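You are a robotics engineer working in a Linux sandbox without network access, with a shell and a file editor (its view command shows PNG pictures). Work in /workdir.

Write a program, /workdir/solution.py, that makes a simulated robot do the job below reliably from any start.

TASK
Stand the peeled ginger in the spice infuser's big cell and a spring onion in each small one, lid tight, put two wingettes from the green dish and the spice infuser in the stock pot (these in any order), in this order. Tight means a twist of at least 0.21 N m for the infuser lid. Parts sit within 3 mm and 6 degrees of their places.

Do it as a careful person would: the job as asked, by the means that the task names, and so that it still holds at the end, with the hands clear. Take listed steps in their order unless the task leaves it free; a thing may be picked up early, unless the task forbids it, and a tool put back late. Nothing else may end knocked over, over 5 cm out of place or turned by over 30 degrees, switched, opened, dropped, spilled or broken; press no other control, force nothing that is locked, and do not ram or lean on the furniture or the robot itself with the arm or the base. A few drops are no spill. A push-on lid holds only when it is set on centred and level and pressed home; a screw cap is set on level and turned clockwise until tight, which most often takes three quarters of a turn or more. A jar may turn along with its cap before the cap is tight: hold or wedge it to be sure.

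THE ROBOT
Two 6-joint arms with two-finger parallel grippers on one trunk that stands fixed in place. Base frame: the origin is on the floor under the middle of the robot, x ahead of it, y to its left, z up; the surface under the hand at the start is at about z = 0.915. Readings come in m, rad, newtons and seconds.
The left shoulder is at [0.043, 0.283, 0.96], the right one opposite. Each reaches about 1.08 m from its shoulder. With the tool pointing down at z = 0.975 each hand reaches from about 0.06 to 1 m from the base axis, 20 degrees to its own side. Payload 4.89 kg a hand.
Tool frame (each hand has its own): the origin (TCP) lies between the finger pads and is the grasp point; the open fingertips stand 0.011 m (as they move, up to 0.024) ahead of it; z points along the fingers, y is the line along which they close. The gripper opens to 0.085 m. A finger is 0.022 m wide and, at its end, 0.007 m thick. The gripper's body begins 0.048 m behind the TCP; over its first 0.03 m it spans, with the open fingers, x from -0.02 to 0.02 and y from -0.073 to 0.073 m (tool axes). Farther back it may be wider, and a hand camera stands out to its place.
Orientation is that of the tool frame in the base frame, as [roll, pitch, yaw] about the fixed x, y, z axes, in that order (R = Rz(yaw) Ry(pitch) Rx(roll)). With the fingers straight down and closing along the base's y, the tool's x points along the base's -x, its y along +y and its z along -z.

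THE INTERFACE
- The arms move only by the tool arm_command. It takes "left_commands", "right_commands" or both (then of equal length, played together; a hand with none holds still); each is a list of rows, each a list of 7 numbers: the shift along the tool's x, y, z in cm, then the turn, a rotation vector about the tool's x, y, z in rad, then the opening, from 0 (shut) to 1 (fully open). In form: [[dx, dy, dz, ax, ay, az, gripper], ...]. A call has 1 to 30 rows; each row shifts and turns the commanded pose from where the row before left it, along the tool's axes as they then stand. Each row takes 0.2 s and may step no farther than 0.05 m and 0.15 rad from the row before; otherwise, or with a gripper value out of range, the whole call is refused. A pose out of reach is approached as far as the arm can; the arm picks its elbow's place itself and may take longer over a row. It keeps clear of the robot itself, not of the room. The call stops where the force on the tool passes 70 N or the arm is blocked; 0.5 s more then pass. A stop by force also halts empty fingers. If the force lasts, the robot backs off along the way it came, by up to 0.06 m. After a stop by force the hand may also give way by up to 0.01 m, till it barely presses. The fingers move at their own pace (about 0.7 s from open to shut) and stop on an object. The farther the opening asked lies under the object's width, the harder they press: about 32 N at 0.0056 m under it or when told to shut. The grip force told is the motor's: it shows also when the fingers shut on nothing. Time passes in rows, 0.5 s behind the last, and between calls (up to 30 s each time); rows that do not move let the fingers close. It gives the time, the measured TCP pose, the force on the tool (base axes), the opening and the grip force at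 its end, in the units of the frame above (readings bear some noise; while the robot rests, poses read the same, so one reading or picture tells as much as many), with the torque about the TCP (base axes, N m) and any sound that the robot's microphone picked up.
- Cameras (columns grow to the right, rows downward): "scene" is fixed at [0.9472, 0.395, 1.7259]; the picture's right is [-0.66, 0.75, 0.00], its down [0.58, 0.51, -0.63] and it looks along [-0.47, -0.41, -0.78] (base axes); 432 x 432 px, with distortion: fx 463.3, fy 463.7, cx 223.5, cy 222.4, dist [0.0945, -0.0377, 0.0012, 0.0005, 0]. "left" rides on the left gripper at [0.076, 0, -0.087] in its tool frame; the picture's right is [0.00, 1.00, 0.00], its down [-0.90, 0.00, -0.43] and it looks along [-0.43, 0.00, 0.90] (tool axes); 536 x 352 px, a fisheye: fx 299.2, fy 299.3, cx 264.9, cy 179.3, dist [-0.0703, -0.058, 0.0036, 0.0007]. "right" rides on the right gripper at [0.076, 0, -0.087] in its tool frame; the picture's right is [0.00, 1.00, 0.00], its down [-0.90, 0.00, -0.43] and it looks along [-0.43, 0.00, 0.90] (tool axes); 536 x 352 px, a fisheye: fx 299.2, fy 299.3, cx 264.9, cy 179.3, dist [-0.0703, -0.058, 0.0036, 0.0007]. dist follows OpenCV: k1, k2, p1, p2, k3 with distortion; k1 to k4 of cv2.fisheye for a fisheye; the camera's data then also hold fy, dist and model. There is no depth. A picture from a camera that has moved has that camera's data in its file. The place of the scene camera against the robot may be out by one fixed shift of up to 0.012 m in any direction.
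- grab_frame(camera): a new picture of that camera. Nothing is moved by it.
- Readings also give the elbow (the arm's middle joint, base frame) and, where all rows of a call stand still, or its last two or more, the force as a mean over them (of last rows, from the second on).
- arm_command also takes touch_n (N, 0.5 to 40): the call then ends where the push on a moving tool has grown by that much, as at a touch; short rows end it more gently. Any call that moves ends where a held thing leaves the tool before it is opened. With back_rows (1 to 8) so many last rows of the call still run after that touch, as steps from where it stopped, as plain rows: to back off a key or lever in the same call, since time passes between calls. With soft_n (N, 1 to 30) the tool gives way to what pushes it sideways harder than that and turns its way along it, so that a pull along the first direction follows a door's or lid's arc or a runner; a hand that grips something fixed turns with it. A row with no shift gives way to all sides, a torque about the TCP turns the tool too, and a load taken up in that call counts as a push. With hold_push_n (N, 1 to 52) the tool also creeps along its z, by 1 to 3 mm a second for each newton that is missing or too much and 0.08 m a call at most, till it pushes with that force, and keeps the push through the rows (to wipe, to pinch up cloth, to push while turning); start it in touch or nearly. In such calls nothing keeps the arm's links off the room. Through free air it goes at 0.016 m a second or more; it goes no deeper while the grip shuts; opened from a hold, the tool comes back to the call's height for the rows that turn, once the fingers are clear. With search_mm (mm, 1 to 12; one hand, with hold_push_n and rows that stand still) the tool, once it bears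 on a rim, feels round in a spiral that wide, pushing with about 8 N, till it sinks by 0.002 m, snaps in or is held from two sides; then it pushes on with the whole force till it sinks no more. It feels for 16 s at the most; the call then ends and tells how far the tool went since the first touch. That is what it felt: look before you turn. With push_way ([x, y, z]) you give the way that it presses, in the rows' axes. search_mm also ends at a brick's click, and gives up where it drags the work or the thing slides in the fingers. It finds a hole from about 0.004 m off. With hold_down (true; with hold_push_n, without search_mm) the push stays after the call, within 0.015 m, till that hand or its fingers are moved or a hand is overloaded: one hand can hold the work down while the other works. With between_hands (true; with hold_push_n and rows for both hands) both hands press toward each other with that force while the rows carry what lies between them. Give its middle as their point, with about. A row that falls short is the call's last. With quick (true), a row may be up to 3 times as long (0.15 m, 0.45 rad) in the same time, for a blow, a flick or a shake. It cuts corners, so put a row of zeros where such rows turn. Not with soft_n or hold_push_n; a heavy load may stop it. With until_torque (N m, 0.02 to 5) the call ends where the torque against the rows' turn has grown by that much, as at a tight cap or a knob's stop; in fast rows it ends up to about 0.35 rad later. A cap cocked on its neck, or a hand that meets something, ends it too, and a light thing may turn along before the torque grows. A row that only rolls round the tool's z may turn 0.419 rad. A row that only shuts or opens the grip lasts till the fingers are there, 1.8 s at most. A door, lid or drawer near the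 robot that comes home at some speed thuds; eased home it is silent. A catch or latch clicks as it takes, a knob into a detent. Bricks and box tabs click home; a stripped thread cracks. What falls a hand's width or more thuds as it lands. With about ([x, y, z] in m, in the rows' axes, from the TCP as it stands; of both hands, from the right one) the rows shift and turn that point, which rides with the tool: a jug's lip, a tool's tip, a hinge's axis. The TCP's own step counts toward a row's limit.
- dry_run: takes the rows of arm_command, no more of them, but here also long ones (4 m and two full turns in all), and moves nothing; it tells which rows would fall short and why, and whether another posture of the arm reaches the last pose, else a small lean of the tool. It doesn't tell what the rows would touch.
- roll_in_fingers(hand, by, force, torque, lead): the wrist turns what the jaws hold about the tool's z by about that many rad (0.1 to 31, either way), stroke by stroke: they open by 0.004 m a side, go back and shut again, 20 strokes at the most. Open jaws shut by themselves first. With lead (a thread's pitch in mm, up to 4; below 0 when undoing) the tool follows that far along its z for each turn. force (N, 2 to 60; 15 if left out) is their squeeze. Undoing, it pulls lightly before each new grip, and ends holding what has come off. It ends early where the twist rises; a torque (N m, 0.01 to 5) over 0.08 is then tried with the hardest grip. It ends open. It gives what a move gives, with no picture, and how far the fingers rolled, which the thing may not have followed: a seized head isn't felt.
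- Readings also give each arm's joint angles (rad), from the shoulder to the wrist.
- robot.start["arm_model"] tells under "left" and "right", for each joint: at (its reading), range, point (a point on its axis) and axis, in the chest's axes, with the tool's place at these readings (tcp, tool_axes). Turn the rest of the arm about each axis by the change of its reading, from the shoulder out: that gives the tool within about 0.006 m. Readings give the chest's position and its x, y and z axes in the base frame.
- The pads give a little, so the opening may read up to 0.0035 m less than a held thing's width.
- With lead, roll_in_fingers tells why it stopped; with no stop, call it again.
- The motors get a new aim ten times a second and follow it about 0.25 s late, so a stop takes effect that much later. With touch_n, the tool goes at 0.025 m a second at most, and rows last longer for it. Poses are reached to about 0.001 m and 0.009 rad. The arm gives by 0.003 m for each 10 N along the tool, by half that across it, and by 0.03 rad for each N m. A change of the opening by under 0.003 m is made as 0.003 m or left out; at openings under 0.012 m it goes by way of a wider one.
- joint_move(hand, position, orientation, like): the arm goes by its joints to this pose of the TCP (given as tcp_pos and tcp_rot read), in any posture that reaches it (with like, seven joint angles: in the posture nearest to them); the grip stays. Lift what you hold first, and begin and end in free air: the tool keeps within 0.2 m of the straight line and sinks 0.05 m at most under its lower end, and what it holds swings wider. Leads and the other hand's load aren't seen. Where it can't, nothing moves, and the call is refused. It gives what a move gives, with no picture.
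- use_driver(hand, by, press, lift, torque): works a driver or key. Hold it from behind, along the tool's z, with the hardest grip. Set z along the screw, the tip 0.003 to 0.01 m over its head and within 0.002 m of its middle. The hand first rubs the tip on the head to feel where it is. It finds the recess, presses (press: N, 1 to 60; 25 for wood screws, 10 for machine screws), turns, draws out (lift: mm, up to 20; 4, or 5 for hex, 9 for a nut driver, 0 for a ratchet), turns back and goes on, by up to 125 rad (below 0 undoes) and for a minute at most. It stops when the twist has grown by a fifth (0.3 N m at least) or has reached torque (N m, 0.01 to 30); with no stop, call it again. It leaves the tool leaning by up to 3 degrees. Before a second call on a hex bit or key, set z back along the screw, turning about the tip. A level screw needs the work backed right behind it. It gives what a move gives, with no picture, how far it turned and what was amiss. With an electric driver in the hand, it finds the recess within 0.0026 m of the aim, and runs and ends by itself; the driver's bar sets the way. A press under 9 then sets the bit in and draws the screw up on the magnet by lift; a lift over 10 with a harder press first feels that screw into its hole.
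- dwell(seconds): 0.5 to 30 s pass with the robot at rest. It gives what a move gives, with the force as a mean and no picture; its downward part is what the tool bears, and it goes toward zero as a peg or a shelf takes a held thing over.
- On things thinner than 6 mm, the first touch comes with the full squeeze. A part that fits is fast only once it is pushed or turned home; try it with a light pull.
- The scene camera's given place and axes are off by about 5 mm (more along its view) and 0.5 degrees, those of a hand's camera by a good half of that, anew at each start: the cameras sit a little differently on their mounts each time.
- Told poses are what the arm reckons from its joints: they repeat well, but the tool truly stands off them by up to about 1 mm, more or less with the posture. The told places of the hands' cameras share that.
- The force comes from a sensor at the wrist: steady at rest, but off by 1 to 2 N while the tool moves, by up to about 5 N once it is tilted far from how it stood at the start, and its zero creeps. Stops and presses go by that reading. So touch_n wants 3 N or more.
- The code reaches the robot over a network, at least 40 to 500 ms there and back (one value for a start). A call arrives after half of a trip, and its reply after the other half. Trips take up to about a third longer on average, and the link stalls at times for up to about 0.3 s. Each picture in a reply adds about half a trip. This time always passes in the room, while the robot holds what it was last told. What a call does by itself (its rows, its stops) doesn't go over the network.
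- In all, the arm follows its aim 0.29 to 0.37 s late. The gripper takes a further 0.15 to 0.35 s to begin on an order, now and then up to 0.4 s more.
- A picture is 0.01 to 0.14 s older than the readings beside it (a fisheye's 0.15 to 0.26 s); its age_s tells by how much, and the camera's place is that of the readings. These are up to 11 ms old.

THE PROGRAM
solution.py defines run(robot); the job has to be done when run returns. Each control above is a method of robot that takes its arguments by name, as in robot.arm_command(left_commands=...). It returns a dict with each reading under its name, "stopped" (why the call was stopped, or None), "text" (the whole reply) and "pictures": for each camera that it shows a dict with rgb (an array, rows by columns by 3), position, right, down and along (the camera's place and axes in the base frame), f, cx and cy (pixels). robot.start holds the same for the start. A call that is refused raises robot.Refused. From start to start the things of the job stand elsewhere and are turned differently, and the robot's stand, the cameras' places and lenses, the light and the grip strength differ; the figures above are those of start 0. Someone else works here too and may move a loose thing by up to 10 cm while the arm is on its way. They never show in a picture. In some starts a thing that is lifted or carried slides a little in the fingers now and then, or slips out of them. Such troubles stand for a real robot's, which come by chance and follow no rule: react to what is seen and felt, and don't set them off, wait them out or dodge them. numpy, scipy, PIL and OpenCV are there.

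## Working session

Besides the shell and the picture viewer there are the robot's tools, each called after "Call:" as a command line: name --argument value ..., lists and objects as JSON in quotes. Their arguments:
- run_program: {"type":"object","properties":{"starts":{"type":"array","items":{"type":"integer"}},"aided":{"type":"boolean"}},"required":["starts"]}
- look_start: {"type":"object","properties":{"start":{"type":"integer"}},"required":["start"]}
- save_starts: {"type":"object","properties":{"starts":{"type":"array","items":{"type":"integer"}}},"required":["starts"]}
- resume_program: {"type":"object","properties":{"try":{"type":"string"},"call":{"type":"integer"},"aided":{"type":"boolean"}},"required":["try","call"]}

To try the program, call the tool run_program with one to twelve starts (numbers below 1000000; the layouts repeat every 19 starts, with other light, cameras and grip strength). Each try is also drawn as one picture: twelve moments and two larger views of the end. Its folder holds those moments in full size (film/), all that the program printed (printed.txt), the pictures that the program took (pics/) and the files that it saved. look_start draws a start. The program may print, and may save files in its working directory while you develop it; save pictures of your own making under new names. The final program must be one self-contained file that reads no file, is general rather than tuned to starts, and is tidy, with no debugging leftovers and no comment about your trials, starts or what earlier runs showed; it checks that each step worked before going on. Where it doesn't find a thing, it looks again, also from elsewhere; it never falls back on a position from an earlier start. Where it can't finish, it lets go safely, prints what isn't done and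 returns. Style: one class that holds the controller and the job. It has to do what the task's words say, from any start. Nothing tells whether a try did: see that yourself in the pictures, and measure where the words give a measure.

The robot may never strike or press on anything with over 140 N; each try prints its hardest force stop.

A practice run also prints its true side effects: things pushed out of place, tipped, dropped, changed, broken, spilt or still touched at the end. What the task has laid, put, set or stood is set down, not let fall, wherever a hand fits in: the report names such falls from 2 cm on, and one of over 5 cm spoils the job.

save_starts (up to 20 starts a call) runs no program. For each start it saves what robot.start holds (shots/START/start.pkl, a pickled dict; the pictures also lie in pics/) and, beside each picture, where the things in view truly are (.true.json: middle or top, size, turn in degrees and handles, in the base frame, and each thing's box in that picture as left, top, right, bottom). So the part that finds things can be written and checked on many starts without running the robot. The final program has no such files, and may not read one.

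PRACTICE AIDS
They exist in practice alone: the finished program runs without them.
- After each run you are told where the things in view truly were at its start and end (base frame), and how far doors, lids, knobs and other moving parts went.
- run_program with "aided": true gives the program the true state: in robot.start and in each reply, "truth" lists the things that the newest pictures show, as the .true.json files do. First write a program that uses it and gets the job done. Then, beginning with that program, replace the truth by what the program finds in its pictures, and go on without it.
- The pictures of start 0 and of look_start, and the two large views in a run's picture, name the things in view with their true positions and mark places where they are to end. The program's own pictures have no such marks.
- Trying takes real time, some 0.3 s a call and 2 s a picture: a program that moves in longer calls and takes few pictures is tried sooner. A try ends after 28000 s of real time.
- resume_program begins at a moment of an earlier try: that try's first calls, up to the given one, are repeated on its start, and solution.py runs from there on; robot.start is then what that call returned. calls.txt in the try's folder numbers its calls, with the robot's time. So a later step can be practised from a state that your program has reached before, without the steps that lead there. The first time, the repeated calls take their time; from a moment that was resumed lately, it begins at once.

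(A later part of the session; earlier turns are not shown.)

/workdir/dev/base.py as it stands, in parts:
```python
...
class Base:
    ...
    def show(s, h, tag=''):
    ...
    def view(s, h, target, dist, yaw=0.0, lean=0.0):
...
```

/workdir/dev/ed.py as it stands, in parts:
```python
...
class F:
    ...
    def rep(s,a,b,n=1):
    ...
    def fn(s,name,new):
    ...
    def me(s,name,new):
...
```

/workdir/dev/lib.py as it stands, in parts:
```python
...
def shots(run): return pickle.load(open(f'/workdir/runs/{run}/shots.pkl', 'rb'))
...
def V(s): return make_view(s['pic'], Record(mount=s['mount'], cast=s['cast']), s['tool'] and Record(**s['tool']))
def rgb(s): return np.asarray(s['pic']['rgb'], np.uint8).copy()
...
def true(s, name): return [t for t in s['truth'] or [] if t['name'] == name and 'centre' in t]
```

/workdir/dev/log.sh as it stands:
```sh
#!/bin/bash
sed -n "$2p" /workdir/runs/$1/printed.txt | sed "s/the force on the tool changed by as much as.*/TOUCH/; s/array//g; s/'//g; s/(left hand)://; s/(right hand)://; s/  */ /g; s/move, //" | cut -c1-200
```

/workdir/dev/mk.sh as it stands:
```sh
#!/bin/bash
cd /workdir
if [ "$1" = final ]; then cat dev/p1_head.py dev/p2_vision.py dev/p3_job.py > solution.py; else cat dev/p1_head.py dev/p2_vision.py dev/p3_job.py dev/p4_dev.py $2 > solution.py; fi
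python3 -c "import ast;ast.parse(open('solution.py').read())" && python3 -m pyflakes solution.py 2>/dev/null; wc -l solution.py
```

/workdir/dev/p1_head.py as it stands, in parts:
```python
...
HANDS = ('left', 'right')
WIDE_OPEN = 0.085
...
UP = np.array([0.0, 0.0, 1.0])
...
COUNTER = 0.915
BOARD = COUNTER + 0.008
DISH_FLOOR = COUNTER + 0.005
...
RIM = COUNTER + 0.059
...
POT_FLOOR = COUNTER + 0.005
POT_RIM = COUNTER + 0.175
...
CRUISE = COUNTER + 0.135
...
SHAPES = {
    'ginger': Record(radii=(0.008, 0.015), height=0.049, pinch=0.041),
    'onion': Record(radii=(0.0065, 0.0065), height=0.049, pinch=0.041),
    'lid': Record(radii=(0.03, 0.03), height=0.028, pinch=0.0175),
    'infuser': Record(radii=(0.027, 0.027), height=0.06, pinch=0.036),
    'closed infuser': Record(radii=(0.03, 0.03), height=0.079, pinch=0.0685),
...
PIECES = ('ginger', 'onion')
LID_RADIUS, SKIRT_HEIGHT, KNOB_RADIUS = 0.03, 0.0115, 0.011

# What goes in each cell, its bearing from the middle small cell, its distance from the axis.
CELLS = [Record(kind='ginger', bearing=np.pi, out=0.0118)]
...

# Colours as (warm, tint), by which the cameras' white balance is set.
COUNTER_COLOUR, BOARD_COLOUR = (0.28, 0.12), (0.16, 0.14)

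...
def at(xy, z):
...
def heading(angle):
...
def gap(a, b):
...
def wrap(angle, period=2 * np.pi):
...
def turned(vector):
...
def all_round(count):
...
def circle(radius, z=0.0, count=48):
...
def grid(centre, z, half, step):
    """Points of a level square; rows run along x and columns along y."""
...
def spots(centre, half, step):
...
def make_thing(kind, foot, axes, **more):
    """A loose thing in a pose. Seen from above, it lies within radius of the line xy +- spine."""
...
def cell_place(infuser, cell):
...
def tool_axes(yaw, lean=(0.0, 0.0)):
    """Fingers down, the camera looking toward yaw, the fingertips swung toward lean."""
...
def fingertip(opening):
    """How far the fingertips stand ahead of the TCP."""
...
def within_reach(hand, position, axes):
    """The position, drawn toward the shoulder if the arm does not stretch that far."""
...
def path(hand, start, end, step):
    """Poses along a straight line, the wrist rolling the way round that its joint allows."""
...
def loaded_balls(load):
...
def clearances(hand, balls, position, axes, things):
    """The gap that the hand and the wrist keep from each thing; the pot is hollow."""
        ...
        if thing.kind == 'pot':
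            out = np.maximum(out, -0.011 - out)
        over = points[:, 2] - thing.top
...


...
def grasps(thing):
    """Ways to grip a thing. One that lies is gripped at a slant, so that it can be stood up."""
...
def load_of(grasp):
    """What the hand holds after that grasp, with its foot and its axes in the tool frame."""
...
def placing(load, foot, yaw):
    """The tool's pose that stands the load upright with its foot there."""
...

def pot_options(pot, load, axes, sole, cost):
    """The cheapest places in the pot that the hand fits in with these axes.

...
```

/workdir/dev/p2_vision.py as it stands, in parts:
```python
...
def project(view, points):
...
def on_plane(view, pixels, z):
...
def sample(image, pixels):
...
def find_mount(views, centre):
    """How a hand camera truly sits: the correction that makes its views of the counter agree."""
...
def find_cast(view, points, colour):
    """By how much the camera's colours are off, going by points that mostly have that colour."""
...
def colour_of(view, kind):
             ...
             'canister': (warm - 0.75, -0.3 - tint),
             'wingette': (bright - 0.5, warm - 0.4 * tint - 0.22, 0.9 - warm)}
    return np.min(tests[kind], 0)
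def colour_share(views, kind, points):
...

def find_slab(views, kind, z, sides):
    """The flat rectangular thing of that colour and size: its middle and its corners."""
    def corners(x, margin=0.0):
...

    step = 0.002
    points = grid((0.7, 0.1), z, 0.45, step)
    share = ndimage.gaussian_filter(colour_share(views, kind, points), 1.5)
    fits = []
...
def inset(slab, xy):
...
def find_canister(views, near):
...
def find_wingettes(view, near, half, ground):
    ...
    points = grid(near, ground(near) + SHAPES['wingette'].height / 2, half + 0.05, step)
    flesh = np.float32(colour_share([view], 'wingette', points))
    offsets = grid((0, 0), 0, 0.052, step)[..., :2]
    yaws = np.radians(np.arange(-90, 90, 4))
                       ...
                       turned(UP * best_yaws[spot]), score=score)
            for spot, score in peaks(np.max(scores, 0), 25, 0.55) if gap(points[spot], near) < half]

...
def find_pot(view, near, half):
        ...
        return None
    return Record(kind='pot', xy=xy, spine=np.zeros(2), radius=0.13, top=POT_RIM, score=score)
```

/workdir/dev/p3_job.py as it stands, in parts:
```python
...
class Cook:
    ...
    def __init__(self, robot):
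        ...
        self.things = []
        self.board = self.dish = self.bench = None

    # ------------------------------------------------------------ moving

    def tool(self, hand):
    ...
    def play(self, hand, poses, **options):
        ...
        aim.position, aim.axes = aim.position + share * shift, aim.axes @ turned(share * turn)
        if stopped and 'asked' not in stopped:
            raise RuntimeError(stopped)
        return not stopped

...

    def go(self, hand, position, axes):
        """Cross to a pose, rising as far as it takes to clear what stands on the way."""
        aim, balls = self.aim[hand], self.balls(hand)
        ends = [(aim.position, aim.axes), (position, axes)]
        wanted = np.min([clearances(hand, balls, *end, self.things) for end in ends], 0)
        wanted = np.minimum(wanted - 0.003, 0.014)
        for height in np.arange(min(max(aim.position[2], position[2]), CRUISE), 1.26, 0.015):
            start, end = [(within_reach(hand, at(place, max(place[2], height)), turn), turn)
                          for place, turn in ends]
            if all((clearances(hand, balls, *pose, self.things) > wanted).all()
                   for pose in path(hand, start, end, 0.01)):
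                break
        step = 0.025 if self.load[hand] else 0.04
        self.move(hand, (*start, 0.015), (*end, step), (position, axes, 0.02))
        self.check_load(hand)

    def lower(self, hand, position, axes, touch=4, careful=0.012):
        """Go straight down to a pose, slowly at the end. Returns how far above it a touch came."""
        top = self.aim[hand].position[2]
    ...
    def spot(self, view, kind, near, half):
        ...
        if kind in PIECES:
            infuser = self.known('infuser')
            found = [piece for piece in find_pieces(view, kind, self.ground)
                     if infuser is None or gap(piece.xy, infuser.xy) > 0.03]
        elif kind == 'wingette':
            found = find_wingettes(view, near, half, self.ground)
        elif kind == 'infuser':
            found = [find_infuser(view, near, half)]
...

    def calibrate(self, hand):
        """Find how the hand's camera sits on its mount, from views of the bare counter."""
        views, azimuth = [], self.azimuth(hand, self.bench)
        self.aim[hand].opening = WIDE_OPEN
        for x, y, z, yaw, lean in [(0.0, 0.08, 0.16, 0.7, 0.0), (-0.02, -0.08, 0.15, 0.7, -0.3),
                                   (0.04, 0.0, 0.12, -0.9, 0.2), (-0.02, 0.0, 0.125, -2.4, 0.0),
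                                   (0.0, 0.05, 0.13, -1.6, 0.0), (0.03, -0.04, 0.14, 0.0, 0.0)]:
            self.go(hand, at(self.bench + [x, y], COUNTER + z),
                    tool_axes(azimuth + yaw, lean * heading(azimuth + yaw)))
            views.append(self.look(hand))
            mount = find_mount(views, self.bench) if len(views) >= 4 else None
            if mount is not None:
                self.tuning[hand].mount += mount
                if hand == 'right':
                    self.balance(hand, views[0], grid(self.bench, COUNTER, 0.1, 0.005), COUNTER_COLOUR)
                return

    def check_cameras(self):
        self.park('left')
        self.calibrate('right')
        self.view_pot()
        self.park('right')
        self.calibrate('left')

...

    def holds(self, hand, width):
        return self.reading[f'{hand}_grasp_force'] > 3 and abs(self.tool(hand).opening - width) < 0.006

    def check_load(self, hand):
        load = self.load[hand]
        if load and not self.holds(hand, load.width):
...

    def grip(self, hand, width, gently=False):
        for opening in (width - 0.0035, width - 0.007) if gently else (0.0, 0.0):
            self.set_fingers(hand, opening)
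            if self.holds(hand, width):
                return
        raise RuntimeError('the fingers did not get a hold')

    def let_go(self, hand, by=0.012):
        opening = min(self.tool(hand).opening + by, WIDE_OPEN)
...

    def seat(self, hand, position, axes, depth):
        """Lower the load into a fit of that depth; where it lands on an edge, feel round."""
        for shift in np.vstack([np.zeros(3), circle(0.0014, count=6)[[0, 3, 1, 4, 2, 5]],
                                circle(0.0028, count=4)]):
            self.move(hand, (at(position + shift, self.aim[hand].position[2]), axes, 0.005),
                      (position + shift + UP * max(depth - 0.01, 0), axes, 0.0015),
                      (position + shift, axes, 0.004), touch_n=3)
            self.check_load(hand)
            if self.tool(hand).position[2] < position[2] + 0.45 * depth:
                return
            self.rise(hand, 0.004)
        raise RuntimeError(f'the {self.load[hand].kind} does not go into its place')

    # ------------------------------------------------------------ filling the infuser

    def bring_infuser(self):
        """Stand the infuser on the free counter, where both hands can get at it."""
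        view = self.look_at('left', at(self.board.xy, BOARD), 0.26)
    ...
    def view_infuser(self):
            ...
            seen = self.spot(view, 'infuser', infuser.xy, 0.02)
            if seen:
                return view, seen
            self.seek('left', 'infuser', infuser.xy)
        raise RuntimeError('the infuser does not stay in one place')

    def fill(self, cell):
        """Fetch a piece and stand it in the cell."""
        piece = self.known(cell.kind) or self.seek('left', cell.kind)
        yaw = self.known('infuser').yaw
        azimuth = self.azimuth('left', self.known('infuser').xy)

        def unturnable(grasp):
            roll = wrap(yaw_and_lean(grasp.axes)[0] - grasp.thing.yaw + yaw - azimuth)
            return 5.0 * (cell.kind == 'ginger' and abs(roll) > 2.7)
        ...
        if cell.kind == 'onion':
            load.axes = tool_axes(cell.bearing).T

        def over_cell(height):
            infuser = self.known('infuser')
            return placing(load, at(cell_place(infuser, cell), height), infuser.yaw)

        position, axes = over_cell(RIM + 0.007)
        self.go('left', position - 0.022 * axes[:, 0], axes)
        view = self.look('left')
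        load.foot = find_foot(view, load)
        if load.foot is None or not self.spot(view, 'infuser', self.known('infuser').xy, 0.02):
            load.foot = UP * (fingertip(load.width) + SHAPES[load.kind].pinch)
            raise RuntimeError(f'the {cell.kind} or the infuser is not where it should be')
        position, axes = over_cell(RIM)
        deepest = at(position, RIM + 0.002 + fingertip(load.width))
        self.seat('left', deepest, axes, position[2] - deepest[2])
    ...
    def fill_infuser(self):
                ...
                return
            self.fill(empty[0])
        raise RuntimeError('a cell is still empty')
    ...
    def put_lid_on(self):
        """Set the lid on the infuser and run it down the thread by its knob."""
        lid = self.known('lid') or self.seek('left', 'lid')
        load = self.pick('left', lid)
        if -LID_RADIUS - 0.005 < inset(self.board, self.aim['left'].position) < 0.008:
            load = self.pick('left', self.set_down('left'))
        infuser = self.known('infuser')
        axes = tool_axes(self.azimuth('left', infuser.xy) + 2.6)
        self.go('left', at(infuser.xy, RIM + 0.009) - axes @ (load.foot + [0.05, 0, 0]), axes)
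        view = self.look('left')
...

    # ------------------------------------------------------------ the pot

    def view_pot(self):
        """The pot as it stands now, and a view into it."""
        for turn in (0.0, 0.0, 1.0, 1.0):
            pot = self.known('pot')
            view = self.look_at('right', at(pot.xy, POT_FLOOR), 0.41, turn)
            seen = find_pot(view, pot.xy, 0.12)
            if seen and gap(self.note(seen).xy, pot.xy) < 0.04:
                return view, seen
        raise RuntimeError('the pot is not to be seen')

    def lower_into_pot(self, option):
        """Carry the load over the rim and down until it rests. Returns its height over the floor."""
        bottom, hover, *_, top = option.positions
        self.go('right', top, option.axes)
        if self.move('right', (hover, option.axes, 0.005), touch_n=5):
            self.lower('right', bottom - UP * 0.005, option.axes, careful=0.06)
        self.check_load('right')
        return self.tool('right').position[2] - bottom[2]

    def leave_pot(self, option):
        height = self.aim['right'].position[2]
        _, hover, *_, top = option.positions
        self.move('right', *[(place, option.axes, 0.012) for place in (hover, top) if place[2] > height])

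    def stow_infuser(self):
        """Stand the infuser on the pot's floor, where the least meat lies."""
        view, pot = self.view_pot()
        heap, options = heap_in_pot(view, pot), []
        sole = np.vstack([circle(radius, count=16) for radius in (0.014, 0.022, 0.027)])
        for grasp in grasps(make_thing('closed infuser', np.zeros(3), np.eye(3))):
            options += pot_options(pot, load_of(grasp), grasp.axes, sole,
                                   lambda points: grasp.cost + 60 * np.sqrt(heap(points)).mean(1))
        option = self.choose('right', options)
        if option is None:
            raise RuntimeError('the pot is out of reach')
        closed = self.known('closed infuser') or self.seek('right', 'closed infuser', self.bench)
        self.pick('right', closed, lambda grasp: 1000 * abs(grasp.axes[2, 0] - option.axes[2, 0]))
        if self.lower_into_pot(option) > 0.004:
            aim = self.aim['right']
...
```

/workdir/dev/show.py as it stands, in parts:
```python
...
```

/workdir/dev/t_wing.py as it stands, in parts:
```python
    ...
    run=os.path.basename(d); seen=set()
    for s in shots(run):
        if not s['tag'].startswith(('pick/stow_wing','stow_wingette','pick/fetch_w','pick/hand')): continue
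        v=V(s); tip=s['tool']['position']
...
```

View /tmp/s.png

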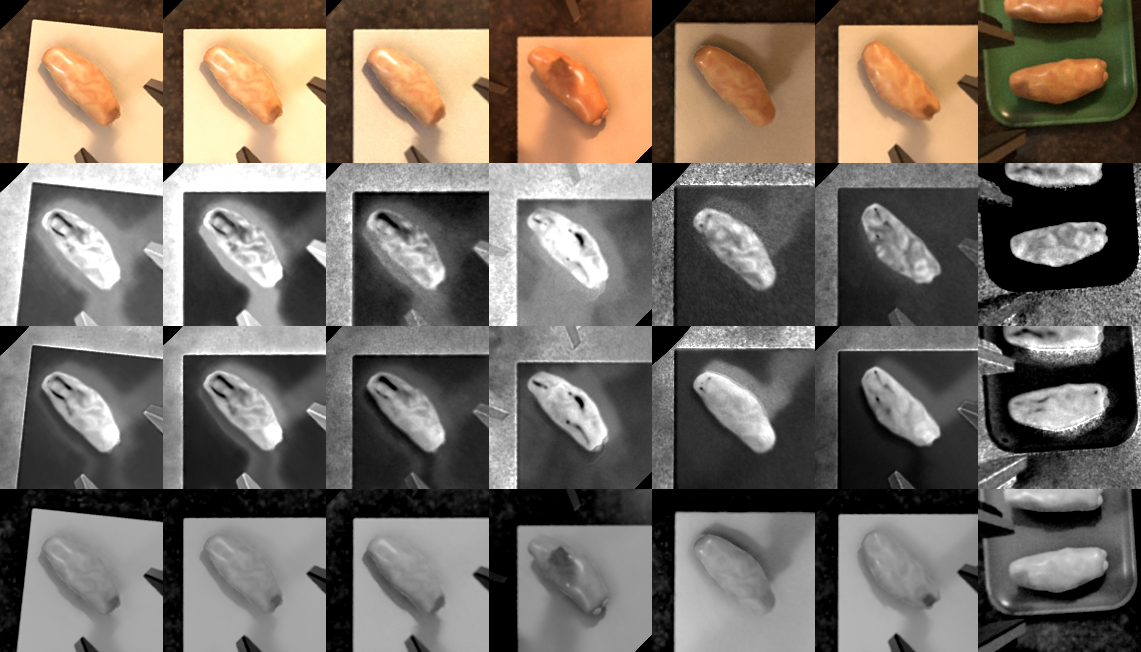

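```bash
cd /workdir; cat > /tmp/e.py <<'E'
exec(open('dev/ed.py').read())
with F(2) as f:
    f.rep("'wingette': (bright - 0.5, warm - 0.4 * tint - 0.22, 0.9 - warm)}","'wingette': (bright - 0.45, warm - 0.4 * tint - 0.08, 0.9 - warm)}")
    f.rep("""    flesh = np.float32(colour_share([view], 'wingette', points))
""","""    redness = np.interp(sample(2 * view.warm + view.tint, project(view, points)), [0.5, 1], [0, 1])
    flesh = np.float32(redness * colour_share([view], 'wingette', points))
""")
    f.rep("25, 0.55) if gap","25, 0.3) if gap")
E
python3 /tmp/e.py; sed -i "s/'pick\/stow_wing','stow_wingette',/'pick\/stow_wing',/" dev/t_wing.py; python3 dev/t_wing.py 013 014 015
```

```text
0 25 [2.2 2.8 3.2] [2. 3. 4.] [0.59 0.62 0.74]
1 18 [3.  5.1 8.1] [ 2.   4.6 19. ] [0.51 0.56 0.61]
[('start11', 167, 'r', 7, 1), ('start23', 148, 'r', 8, 19), ('start29', 198, 'r', 4, 0), ('start30', 148, 'r', 4, 4), ('start31', 205, 'r', 4, 1), ('start34', 179, 'r', 4, 2)]
```

```bash
cd /workdir; python3 - <<'E'
s=open('dev/t_wing.py').read()
s=s.replace("    for s in shots(run):\n","    S=shots(run); c0=next((s['cast'] for s in S if s['tag'].startswith('view_pot')),None)\n    for s in S:\n        if s['cam']=='right': s['cast']=c0\n")
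open('dev/t_wing.py','w').write(s)
E
python3 dev/t_wing.py 014 015; cat > /tmp/a.py <<'E'
exec(open('dev/lib.py').read())
for d in sorted(glob.glob('runs/01[45]*')):
    S=shots(os.path.basename(d)); out=[]
    for s in [s for s in S if s['cam']=='left' and s['tag'] in('survey','bring_infuser')][-2:]+[s for s in S if s['tag'].startswith('pick/fill')][:1]:
        s['cast']=np.zeros(2); v=V(s); b=[t for t in s['truth'] if 'board' in t['name']][0]; c=b.get('centre') or b.get('top')
        g=grid(c,BOARD,0.055,0.005)
        out+=[find_cast(v,g,BOARD_COLOUR).round(2),int(np.median(sample(rgb(s)[...,0],project(v,g))))]
    s=[s for s in S if s['cam']=='left' and s['tag'].startswith('calib')][0]; s['cast']=np.zeros(2)
    print(d[-7:],find_cast(V(s),grid(s['tool']['position']-[0,0.08,0],COUNTER,0.1,0.005),COUNTER_COLOUR).round(2),*out)
E
python3 /tmp/a.py
```

```text
0 25 [2.2 2.8 3.2] [2. 3. 4.] [0.59 0.62 0.74]
1 18 [3.2 4.7 6.7] [2.  4.6 6. ] [0.31 0.49 0.58]
[('start11', 167, 'r', 7, 1), ('start13', 143, 'r', 4, 2), ('start30', 148, 'r', 4, 4), ('start31', 205, 'r', 5, 1), ('start34', 179, 'r', 4, 2)]
_start0 [-0.05 -0.04] [-0.03 -0.07] 145 [-0.03  0.01] 212 [-0.03 -0.06] 143
start11 [ 0.09 -0.06] [ 0.09 -0.03] 164 [ 0.08 -0.07] 144 [ 0.09 -0.04] 141
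start13 [ 0.07 -0.09] [ 0.08 -0.04] 167 [ 0.08 -0.04] 195 [ 0.08 -0.04] 154
start16 [ 0.09 -0.12] [ 0.09 -0.08] 227 [ 0.08 -0.08] 227 [ 0.09 -0.08] 221
_start7 [ 0.09 -0.13] [ 0.11 -0.13] 144 [ 0.1  -0.09] 170 [ 0.1  -0.11] 141
start19 [ 0.1  -0.18] [ 0.1 -0.2] 152 [ 0.1  -0.13] 221 [ 0.1 -0.2] 145
start20 [ 0.09 -0.14] [ 0.1  -0.09] 186 [ 0.08 -0.06] 251 [ 0.1  -0.09] 173
start22 [ 0.04 -0.13] [ 0.05 -0.11] 175 [ 0.05 -0.09] 241 [ 0.05 -0.13] 174
start23 [ 0.09 -0.05] [ 0.09 -0.1 ] 120 [ 0.06 -0.01] 209 [ 0.09 -0.07] 124
start24 [ 0.09 -0.08] [ 0.12 -0.09] 122 [ 0.08 -0.03] 234 [ 0.11 -0.06] 120
start25 [ 0.07 -0.08] [ 0.08 -0.05] 160 [ 0.08 -0.03] 181 [ 0.08 -0.04] 170
start27 [ 0.06 -0.05] [ 0.08 -0.01] 146 [ 0.07 -0.  ] 170 [ 0.09 -0.03] 125
start28 [ 0.13 -0.07] [ 0.11 -0.05] 210 [ 0.11 -0.06] 180 [ 0.11 -0.05] 193
start29 [ 0.12 -0.13] [ 0.13 -0.18] 130 [ 0.12 -0.09] 155 [ 0.14 -0.16] 123
start30 [ 0.09 -0.08] [ 0.09 -0.05] 184 [ 0.08 -0.08] 153 [ 0.09 -0.06] 169
start31 [ 0.04 -0.1 ] [ 0.05 -0.06] 190 [ 0.04 -0.06] 177 [ 0.05 -0.06] 213
start34 [ 0.05 -0.13] [ 0.05 -0.15] 159 [ 0.05 -0.06] 250 [ 0.04 -0.15] 168
```

```bash
cd /workdir; cat > /tmp/e.py <<'E'
exec(open('dev/ed.py').read())
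with F(2) as f:
    f.rep("(bright - 0.45, warm - 0.4 * tint - 0.08, 0.9 - warm)}","(bright - 0.45, warm - 0.4 * tint)}")
    f.rep("[0.5, 1], [0, 1])","[0.4, 1.1], [0, 1])")
E
python3 /tmp/e.py; python3 dev/t_wing.py 014 015; python3 dev/show.py 3 0.7 014_start11:167 015_start27:224 015_start31:205
```

```text
0 25 [2.2 2.8 3.2] [1. 3. 3.] [0.5  0.57 0.66]
1 18 [2.9 4.4 6.7] [2. 4. 4.] [0.32 0.43 0.5 ]
[('start11', 167, 'r', 7, 1), ('start30', 148, 'r', 5, 0), ('start31', 205, 'r', 4, 1), ('start34', 179, 'r', 4, 2)]
```

View /tmp/s.png

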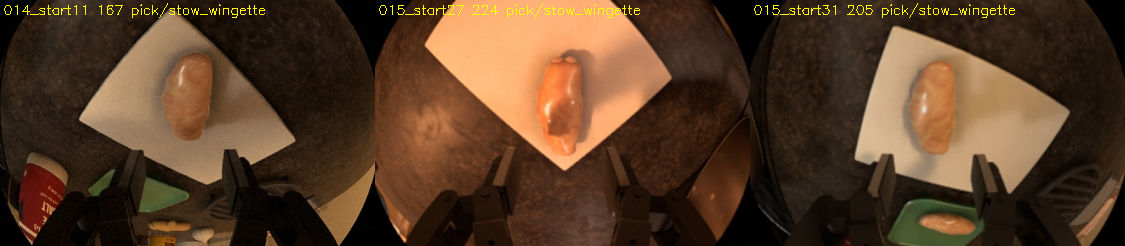

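```bash
cd /workdir; sed -i 's/25, 0.3) if gap/25, 0.12) if gap/' dev/p2_vision.py; cat > /tmp/a.py <<'E'
exec(open('dev/lib.py').read())
for run,lo,hi in (('31',240,271),('27',220,260),('23',140,175),('20',185,230)):
    S=shots('015_start'+run); c0=next(s['cast'] for s in S if s['tag'].startswith('view_pot')); pos=[];neg=[]
    for s in S:
        if lo<s['n']<hi and s['tag'].startswith('seek'):
            if s['cam']=='right': s['cast']=c0
            v=V(s); near=on_plane(v,[265,130],BOARD)[0][:2]
            for w in find_wingettes(v,near,0.13,lambda xy:BOARD):
                d=min([gap(w.xy,t['centre']) for t in true(s,'wingette')]+[1])
                (pos if d<0.015 else neg).append((round(float(w.score),2),s['n'],*w.xy.round(2)))
    print(run,'pos',sorted(pos)[:2],'neg',sorted(neg)[-4:])
E
python3 /tmp/a.py; bash dev/log.sh 015_start25 84,93 | grep -v "choose plan\|set_fing\|rise" | cut -c1-170;  bash dev/log.sh 015_start25 113,142 | grep -v "choose \|set_fing\|rise" | cut -c1-170
```

```text
31 pos [] neg [(0.17, 252, 0.46, 0.21), (0.19, 252, 0.47, 0.26), (0.2, 246, 0.46, 0.04), (0.25, 266, 0.8, -0.13)]
27 pos [(0.33, 254, 0.64, 0.09), (0.39, 233, 0.64, 0.09)] neg [(0.18, 233, 0.58, 0.15), (0.19, 233, 0.59, 0.25)]
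23 pos [(0.3, 167, 0.54, 0.09), (0.32, 165, 0.54, 0.09)] neg [(0.13, 165, 0.43, 0.16)]
20 pos [(0.38, 193, 0.56, 0.04), (0.41, 199, 0.56, 0.04)] neg [(0.15, 199, 0.48, 0.12), (0.22, 201, 0.3, 0.05)]
[100 244s] spot lid (([0.7361, 0.2431]), yaw, 0, tilt, 0.0, {score: 0.3873}, err [0.1 2.1] true z 0.937 yaw 138.0 tilt 0)
[101 250s] left [lower] 20 {touch_n: 4} off [-0.1 0. 0.5] z 0.9648 F [-0.7, 0.1, 0.0] Mz 0.01 w 0.0465 0.1 
[104 257s] spot infuser (([ 0.5321, -0.0001]), yaw, 0, tilt, 0.0, {rim: 0.8602, dividers: 0.8253}, err [-0.9 0.9] true z 0.945 yaw 0.0 tilt 0)
[104 257s] seat foot [ 2.8459 0.1069 41.5998]
[105 262s] left [seat] 21 {touch_n: 3} off [-0.1 -0.1 13. ] z 1.0226 F [-1.3, 0.0, -0.6] Mz 0.01 w 0.0205 40.5 row 15 TOUCH
[107 265s] left [seat] 14 {touch_n: 3} off [-0.1 0.5 13.4] z 1.023 F [-0.7, 0.6, 0.7] Mz 0.01 w 0.0205 40.7 row 8 TOUCH
[129 304s] left [lower] 14 {touch_n: 3} off [ 0.4 -0.4 13.9] z 0.9645 F [-0.7, 0.1, 0.1] Mz 0.02 w 0.0205 40.8 row 9 TOUCH
[135 311s] spot lid (([0.531 , 0.0924]), yaw, 0, tilt, 0.0, {score: 0.6573}, err [0. 0.4] true z 0.929 yaw -111.0 tilt 0)
[136 317s] left [lower] 19 {touch_n: 4} off [ 0.2 -0.3 0.9] z 0.9572 F [-0.9, 0.2, 0.1] Mz 0.03 w 0.046 0.0 
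[139 321s] spot infuser (([0.5337, 0.0002]), yaw, 0, tilt, 0.0, {rim: 0.7816, dividers: 0.8626}, err [-0.3 0.2] true z 0.945 yaw 0.0 tilt 0)
[139 321s] seat foot [-0.3164 -0.445 41.7018]
[140 328s] left [seat] 23 {touch_n: 3} off [-0.4 -0. 1.6] z 1.0113 F [-0.8, 0.2, 0.6] Mz 0.01 w 0.0216 41.0 row 23 TOUCH
[141 333s] left [twist, put_lid_on] 21 {hold_push_n: 10, until_torque: 0.25} off [-0.5 -0.2 -1.8] z 1.0095 F [-1.9, 0.5, 8.3] Mz 0.07 w 0.0216 41.6 
[146 346s] left [twist, put_lid_on] 18 {hold_push_n: 12, until_torque: 0.25} off [ 1.2 -0.5 -2.4] z 1.0066 F [-0.2, 0.7, 9.9] Mz 0.1 w 0.0216 40.8 
[149 351s] STEP tighten
[151 353s] spot closed infuser (([0.5345, 0.0003]), yaw, 0, tilt, 0.0, {}, err [0.5 0.3] true z 0.945 yaw -33.0 tilt 0)
[155 368s] right [lower] 23 {touch_n: 7} off [-0.4 0.7 -0.6] z 0.9487 F [-1.7, 0.7, 1.1] Mz -0.26 w 0.0851 0.0 
[158 373s] spot closed infuser (([ 0.5345, -0.0003]), yaw, 0, tilt, 0.0, {}, err [ 0.5 -0.3] true z 0.945 yaw -33.0 tilt 0)
[159 379s] left [lower] 22 {touch_n: 6} off [-0.3 -0.3 -1.6] z 0.9839 F [-0.1, 0.6, 0.0] Mz 0.0 w 0.0849 0.1 
[161 385s] left [twist, tighten] 18 {until_torque: 0.33} off [-0.1 -0.4 1.5] z 0.987 F [-0.4, 0.4, 0.1] Mz -0.07 w 0.0607 40.3 row 8 the torque grew by the amount asked; 
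The lid bears a twist of 0.37 N m.
```

```bash
cd /workdir; cp -r dev /tmp/dev_015; cat > /tmp/e.py <<'E'
exec(open('dev/ed.py').read())
with F(1) as f:
    f.rep("LID_RADIUS, SKIRT_HEIGHT, KNOB_RADIUS = 0.03, 0.0115, 0.011\n","LID_RADIUS, SKIRT_HEIGHT, KNOB_RADIUS = 0.03, 0.0115, 0.011\nPOT_INSIDE, POT_OUTSIDE = 0.11, 0.13\n")
    f.rep("out = np.maximum(out, -0.011 - out)","out = np.maximum(out, POT_INSIDE - POT_OUTSIDE - out)")
    f.s=f.s[:f.s.index('def pot_options')]+'''def pot_options(pot, load, axes, heap, tried=()):
    """The best places in the pot for the load with the hand in these axes, but for those tried.

    The infuser wants bare floor; a wingette wants a low spot near the middle. The positions of
    an option lead from the floor up past the meat, and from there over the rim.
    """
    balls, foot, pose = loaded_balls(load), axes @ load.foot, axes @ load.axes
    radii = np.array(SHAPES[load.kind].radii)
    sole = np.vstack([circle(radii * share, count=16) for share in (0.45, 0.75, 0.9)]) @ pose.T
    z = POT_FLOOR - foot[2] - sole[:, 2].min()
    parts = balls[:, :3] @ axes.T + at(-foot, z)
    inside = parts[:, 2] < POT_RIM + 0.01
    places = spots(pot.xy, 0.072, 0.003)
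    out = np.linalg.norm(places[:, None] + parts[inside, :2] - pot.xy, axis=2) + balls[inside, 3]
    places = places[out.max(1) < POT_INSIDE - 0.003]
    for xy in tried:
        places = places[np.linalg.norm(places - xy, axis=1) > 0.012]
    if load.kind == 'wingette':
        fingers = np.array(list(product((-0.011, 0.011), (-0.026, 0.026), [0]))) @ pose.T
        meat = heap(places[:, None] + np.vstack([sole, *[fingers] * 2])[:, :2])
        costs = (14 * np.cbrt((meat ** 3).mean(1)) + 4 * np.hypot(*pose[:2, 2])
                 + 150 * np.maximum(np.linalg.norm(places - pot.xy, axis=1) - 0.025, 0))
    else:
        meat = heap(places[:, None] + sole[:, :2])
        costs = 60 * np.sqrt(meat).mean(1) + 6 * np.hypot(*axes[:2, 2])
    for k in np.argsort(costs)[:30:10]:
        bottom = at(places[k] - foot[:2], z)
        top = at(bottom[:2] - 0.3 * (places[k] - pot.xy), z + POT_RIM + 0.022 - POT_FLOOR)
        way_out = np.linspace(bottom + UP * 0.06, within_reach('right', top, axes), 5)
        yield Record(positions=[bottom, *way_out], axes=axes, balls=balls, cost=costs[k],
                     xy=places[k])


'''
with F(2) as f:
    f.rep("""            for spot, score in peaks(np.max(scores, 0), 25, 0.12) if gap(points[spot], near) < half]""",
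"""            for spot, score in peaks(np.max(scores, 0), 25, 0.2 + half / 2)
            if gap(points[spot], near) < half]""")
    f.rep("radius=0.13, top=POT_RIM, score=score)","radius=POT_OUTSIDE, top=POT_RIM, score=score)")
with F(3) as f:
    f.rep("        self.board = self.dish = self.bench = None\n","        self.board = self.dish = self.bench = None\n        self.rings = []\n        self.in_pot = []\n")
    f.rep("""        if stopped and 'asked' not in stopped:
            raise RuntimeError(stopped)
""","""        if stopped and 'asked' not in stopped and len(poses) > 1:
            raise RuntimeError(stopped)
""")
    f.me('go','''
    def go(self, hand, position, axes):
        """Cross to a pose, rising as far as it takes to clear what stands on the way."""
        aim, balls = self.aim[hand], self.balls(hand)
        ends = [(aim.position, aim.axes), (position, axes)]
        wanted = np.min([clearances(hand, balls, *end, self.things) for end in ends], 0)
        wanted = np.clip(wanted - 0.003, 0, 0.016)
        lowest = min(max(aim.position[2], position[2]), 1.25 if self.load[hand] else CRUISE)
        for height in np.arange(lowest, 1.26, 0.015):
            start, end = [(within_reach(hand, at(place, max(place[2], height)), turn), turn)
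                          for place, turn in ends]
            if all((clearances(hand, balls, *pose, self.things) > wanted).all()
                   for pose in path(hand, start, end, 0.01)):
                break
        step = 0.025 if self.load[hand] else 0.04
        self.move(hand, (*start, 0.015), (*end, step), (position, axes, 0.02))
        self.check_load(hand)
''')
    f.me('balance','''
    def balance(self, camera, view, middle, half):
        """Set the camera's white balance by the counter, in this view and from now on."""
        cast = find_cast(view, grid(middle, COUNTER, half, half / 25))
        self.tuning[camera].cast += cast
        view.warm, view.tint = view.warm - cast[0], view.tint - cast[1]
''')
    f.rep("""            found = find_wingettes(view, near, half, self.ground)
""","""            pot = self.known('pot')
            found = [wingette for wingette in find_wingettes(view, near, half, self.ground)
                     if gap(wingette.xy, pot.xy) > pot.radius and wingette.xy[1] > pot.xy[1]]
""")
    f.me('survey','''
    def view_board(self, *likely):
        """Find the board and the dish from high above, and return that view."""
        for middle in [*likely, *spots((0.6, 0.1), 0.12, 0.12)]:
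            view = self.look_at('left', at(middle, COUNTER), 0.4)
            self.balance('left', view, middle, 0.25)
            board, dish = find_slab(view, 'board'), find_slab(view, 'dish') or self.dish
            if board and dish:
                self.board, self.dish = board, dish
                return view
        raise RuntimeError('the board or the dish is not to be seen')

    def view_pot(self):
        """Find the pot from high above. Returns it, and a function that tells where meat lies."""
        places = [thing.xy for thing in self.things if thing.kind == 'pot']
        places += [self.board.xy + aside for aside in product((0.12, 0, 0.24), (-0.38, -0.26))]
        for turn, place in product((0.0, 1.0), places):
            for _ in range(2):
                view = self.look_at('right', at(place, POT_FLOOR), 0.41, turn)
                pot = find_pot(view, place, 0.12)
                if pot is None:
                    break
                if gap(pot.xy, place) < 0.04:
                    return view, self.note(pot)
                place = pot.xy
        raise RuntimeError('the pot is not to be seen')

    def survey(self):
        """Find the board, the dish, the pot, what stands round them, and room to work in."""
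        self.park('right')
        scene = self.look('scene')
        self.balance('scene', scene, (0.65, 0.15), 0.25)
        self.dish = find_slab(scene, 'dish')
        views = [scene, self.view_board(*[self.dish.xy - [0.14, 0.1]] if self.dish else [])]
        self.things = list(filter(None, [find_pot(scene, self.board.xy + [0.1, -0.35], 0.25),
                                         find_canister(views, self.dish.xy)]))
        self.rings = ring_places(views, self.board.xy, 0.3, RIM, 0.022, 0.029, 0.0015)[:4]
        self.park('left')
        _, pot = self.view_pot()
        self.bench = np.array([min(pot.xy[0] - 0.31, self.board.xy[0] - 0.18), 0.0])
''')
    f.rep('''Returns it, and a function that tells where meat lies."""''','''Returns that view and the pot."""''')
    f.me('calibrate','''
    def calibrate(self, hand):
        """Find how the hand's camera sits on its mount, from views of the bare counter."""
        views, azimuth = [], self.azimuth(hand, self.bench)
        self.aim[hand].opening = WIDE_OPEN
        for x, y, z, yaw, lean in [(0.0, 0.08, 0.16, 0.7, 0.0), (-0.02, -0.08, 0.15, 0.7, -0.3),
                                   (0.04, 0.0, 0.12, -0.9, 0.2), (-0.02, 0.0, 0.125, -2.4, 0.0),
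                                   (0.0, 0.05, 0.13, -1.6, 0.0), (0.03, -0.04, 0.14, 0.0, 0.0)]:
            self.go(hand, at(self.bench + [x, y], COUNTER + z),
                    tool_axes(azimuth + yaw, lean * heading(azimuth + yaw)))
            views.append(self.look(hand))
            mount = find_mount(views, self.bench) if len(views) >= 4 else None
            if mount is not None:
                self.tuning[hand].mount += mount
                break
        self.balance(hand, views[0], self.bench, 0.1)
''')
    f.me('check_cameras','''
    def check_cameras(self):
        self.calibrate('right')
        self.park('right')
        self.calibrate('left')
''')
    f.me('holds','''
    def holds(self, hand, width):
        squeeze = self.reading[f'{hand}_grasp_force']
        return squeeze > 2 and abs(self.tool(hand).opening - width) < 0.007
''')
    f.me('grip','''
    def grip(self, hand, width, gently=False):
        for opening in 0.9 * width - np.array([0.002, 0.0055]) if gently else (0.0, 0.0):
            self.set_fingers(hand, opening)
            if self.holds(hand, width) and self.reading[f'{hand}_grasp_force'] > 6:
                return
        raise RuntimeError('the fingers did not get a hold')
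''')
    f.me('seat','''
    def seat(self, hand, position, axes, depth):
        """Lower the load into a fit of that depth; where it lands on an edge, feel round."""
        for shift in np.vstack([np.zeros(3), circle(0.0014, count=6)[[0, 3, 1, 4, 2, 5]],
                                circle(0.0028, count=4)]):
            self.move(hand, (at(position + shift, self.aim[hand].position[2]), axes, 0.005),
                      (position + shift + UP * max(depth - 0.01, 0), axes, 0.0015),
                      (position + shift, axes, 0.004), touch_n=3)
            self.check_load(hand)
            short = self.tool(hand).position[2] - position[2]
            if short < 0.45 * depth:
                return
            self.rise(hand, 0.004)
            if short > depth + 0.003:
                break
        raise RuntimeError(f'the {self.load[hand].kind} does not go into its place')
''')
    f.rep("""            if seen:
                return view, seen
            self.seek('left', 'infuser', infuser.xy)""","""            if seen:
                return view, seen
            self.seek('left', 'infuser', infuser.xy)""")
    f.rep("""        def over_cell(height):
            infuser = self.known('infuser')
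            return placing(load, at(cell_place(infuser, cell), height), infuser.yaw)

        position, axes = over_cell(RIM + 0.007)
        self.go('left', position - 0.022 * axes[:, 0], axes)
        view = self.look('left')
        load.foot = find_foot(view, load)
        if load.foot is None or not self.spot(view, 'infuser', self.known('infuser').xy, 0.02):
            load.foot = UP * (fingertip(load.width) + SHAPES[load.kind].pinch)
            raise RuntimeError(f'the {cell.kind} or the infuser is not where it should be')
        position, axes = over_cell(RIM)
""","""        position, axes = placing(load, at(cell_place(infuser, cell), RIM + 0.011), infuser.yaw)
        self.go('left', position - 0.024 * axes[:, 0], axes)
        view = self.look('left')
        foot, seen = find_foot(view, load), self.spot(view, 'infuser', infuser.xy, 0.02)
        if foot is None or seen is None or gap(seen.xy, infuser.xy) > 0.005:
            raise RuntimeError(f'the {cell.kind} or the infuser is not where it should be')
        load.foot, seen.yaw = foot, infuser.yaw
        position, axes = placing(load, at(cell_place(seen, cell), RIM), seen.yaw)
""")
    f.rep("""    def fill(self, cell):""","""    def fill(self, infuser, cell):""")
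    f.rep("""        yaw = self.known('infuser').yaw
        azimuth = self.azimuth('left', self.known('infuser').xy)
""","""        azimuth = self.azimuth('left', infuser.xy)
""")
    f.rep("grasp.thing.yaw + yaw - azimuth)","grasp.thing.yaw + infuser.yaw - azimuth)")
    f.rep("load.axes = tool_axes(cell.bearing).T\n\n","load.axes = tool_axes(cell.bearing).T\n")
    f.rep("self.fill(empty[0])","self.fill(infuser, empty[0])")
    f.rep("""        lid = self.known('lid') or self.seek('left', 'lid')
        load = self.pick('left', lid)
""","""        if self.known('closed infuser'):
            return
        infuser = self.known('infuser') or self.view_infuser()[1]
        load = self.pick('left', self.known('lid') or self.seek('left', 'lid'))
""")
    f.rep("""        infuser = self.known('infuser')
        axes = tool_axes(self.azimuth('left', infuser.xy) + 2.6)
        self.go('left', at(infuser.xy, RIM + 0.009)""","""        axes = tool_axes(self.azimuth('left', infuser.xy) + 2.6)
        self.go('left', at(infuser.xy, RIM + 0.013)""")
    f.s=f.s[:f.s.index('    # ------------------------------------------------------------ the pot')]+'''    # ------------------------------------------------------------ the pot

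    def lower_into_pot(self, option, low_enough):
        """Go down from over the rim until the load rests. Returns its height over the floor."""
        bottom, hover, *_ = option.positions
        if not self.move('right', (hover, option.axes, 0.005), touch_n=6):
            return np.inf
        self.lower('right', bottom - UP * 0.005, option.axes, careful=0.06)
        nestle = np.vstack([circle(0.002, count=10), circle(0.004, count=12), np.zeros((4, 3))])
        for _ in range(2):
            if self.tool('right').position[2] > bottom[2] + low_enough:
                middle = at(bottom, self.aim['right'].position[2])
                self.play('right', [(middle + shift, option.axes) for shift in nestle],
                          hold_push_n=5)
        self.check_load('right')
        return self.tool('right').position[2] - bottom[2]

    def put_in_pot(self, heap, ways, limits):
        """Let go of the load where it comes to rest low in the pot; limits holds one height a try."""
        load, pot, tried = self.load['right'], self.known('pot'), []
        for limit in limits:
            option = self.choose('right', [option for axes in ways
                                           for option in pot_options(pot, load, axes, heap, tried)])
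            if option is None:
                break
            _, hover, *_, top = option.positions
            self.go('right', top, option.axes)
            self.look('right')
            try:
                if self.lower_into_pot(option, limits[0] - 0.007) < limit:
                    self.let_go('right')
                    self.in_pot.append(load.kind)
                    return
            finally:
                self.move('right', *[(place, option.axes, 0.012) for place in (hover, top)
                                     if place[2] > self.aim['right'].position[2]])
            tried.append(option.xy)
        raise RuntimeError(f'there is no room for the {load.kind} in the pot')

    def stow_wingettes(self):
        """Lay two wingettes in the pot; the left hand brings those that lie too far to the board."""
        while self.in_pot.count('wingette') < 2:
            view, pot = self.view_pot()
            wingette = self.known('wingette') or self.seek('left', 'wingette', self.dish.xy)
            if inset(self.dish, wingette.xy) > 0 or not self.plan_grasp('right', wingette):
                self.pick('left', wingette)
                azimuth = self.azimuth('right', self.board.xy)
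                wingette = self.set_down('left', cost=lambda yaw: abs(wrap(yaw - azimuth, np.pi)))
            self.pick('right', wingette)
            ways = [tool_axes(*way) for way in product(all_round(18), spots((0, 0), 0.36, 0.18))]
            self.put_in_pot(heap_in_pot(view, pot), ways, (0.033, 0.037, 0.041, 0.045, 0.049))

    def stow_infuser(self):
        """Stand the infuser on the pot's floor, where the least meat lies."""
        view, pot = self.view_pot()
        if 'closed infuser' in self.in_pot:
            return
        heap, model = heap_in_pot(view, pot), make_thing('closed infuser', np.zeros(3), np.eye(3))
        best = self.choose('right', [option for grasp in grasps(model)
                                     for option in pot_options(pot, load_of(grasp), grasp.axes, heap)])
        if best is None:
            raise RuntimeError('the pot is out of reach')
        closed = self.known(model.kind) or self.seek('right', model.kind, self.bench)
        load = self.pick('right', closed, lambda grasp: 1000 * abs(grasp.axes - best.axes)[2, 0])
        ways = [turned(UP * yaw) @ load.axes.T for yaw in all_round(24)]
        self.put_in_pot(heap, ways, (0.011, 0.011, 0.011, 0.018, 0.03))
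        self.view_pot()

    # ------------------------------------------------------------ the whole job

    def free_hand(self, hand):
        """After a failed step, set down what the hand still holds, or see where it has fallen."""
        load, position = self.load[hand], self.tool(hand).position
        if load and self.holds(hand, load.width):
            self.rise(hand, 0.02)
            self.set_down(hand)
        elif load or position[2] < CRUISE:
            self.let_go(hand, 0.016)
            self.rise(hand, max(CRUISE - position[2], 0))
            if load:
                view = self.look_at(hand, at(position, COUNTER), 0.26)
                fallen = self.spot(view, load.kind, position[:2], 0.1)
                if not fallen and gap(position, self.known('pot').xy) < POT_OUTSIDE:
                    self.in_pot.append(load.kind)

    def attempt(self, step):
        for _ in range(8):
            try:
                step()
                return True
            except (RuntimeError, self.robot.Refused) as trouble:
                print(f'Trying again: {trouble}.')
            for hand in HANDS:
                try:
                    self.free_hand(hand)
                except (RuntimeError, self.robot.Refused) as trouble:
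                    print(f'While freeing the {hand} hand: {trouble}.')
        return False

    def run(self):
        steps = [('finding the things', self.survey),
                 ('checking the cameras', self.check_cameras),
                 ('bringing the infuser', self.bring_infuser),
                 ('filling the infuser', self.fill_infuser),
                 ('putting the lid on', self.put_lid_on),
                 ('tightening the lid', self.tighten),
                 ('putting the wingettes in the pot', self.stow_wingettes),
                 ('putting the infuser in the pot', self.stow_infuser),
                 ('drawing the hands back', lambda: self.park('right'))]
        for done, (_, step) in enumerate(steps):
            if not self.attempt(step):
                print('Not done:', ', '.join(name for name, _ in steps[done:]))
                return


def run(robot):
    Cook(robot).run()
'''
with F(2) as f:
    f.fn('find_cast','''
def find_cast(view, points):
    """By how much the camera's colours are off, going by points that mostly show the counter."""
    pixels = project(view, points)
    pixels = pixels[sample(view.clear, pixels) > 0.9]
    return np.median([sample(view.warm, pixels), sample(view.tint, pixels)], 1) - COUNTER_COLOUR
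''')
    f.rep('''def find_slab(views, kind, z, sides):
    """The flat rectangular thing of that colour and size: its middle and its corners."""''','''def find_slab(view, kind):
    """The board or the dish, as a rectangle of its colour and size: its middle and its corners."""''')
    f.rep("    step = 0.002\n    points = grid((0.7, 0.1), z, 0.45, step)\n    share = ndimage.gaussian_filter(colour_share(views, kind, points), 1.5)","    step, (*sides, z) = 0.002, SLABS[kind]\n    points = grid((0.7, 0.1), z, 0.45, step)\n    share = ndimage.gaussian_filter(colour_share([view], kind, points), 1.5)")
with F(1) as f:
    f.rep("""# Colours as (warm, tint), by which the cameras' white balance is set.
COUNTER_COLOUR, BOARD_COLOUR = (0.28, 0.12), (0.16, 0.14)""","""# The sides of the two flat things, and the height at which their outlines show.
SLABS = {'board': (0.13, 0.18, BOARD), 'dish': (0.125, 0.135, DISH_FLOOR + 0.004)}

# The counter's colour as (warm, tint), by which the cameras' white balance is set.
COUNTER_COLOUR = (0.28, 0.12)""")
E
python3 /tmp/e.py && dev/mk.sh dev
```

```text
1460 solution.py
```

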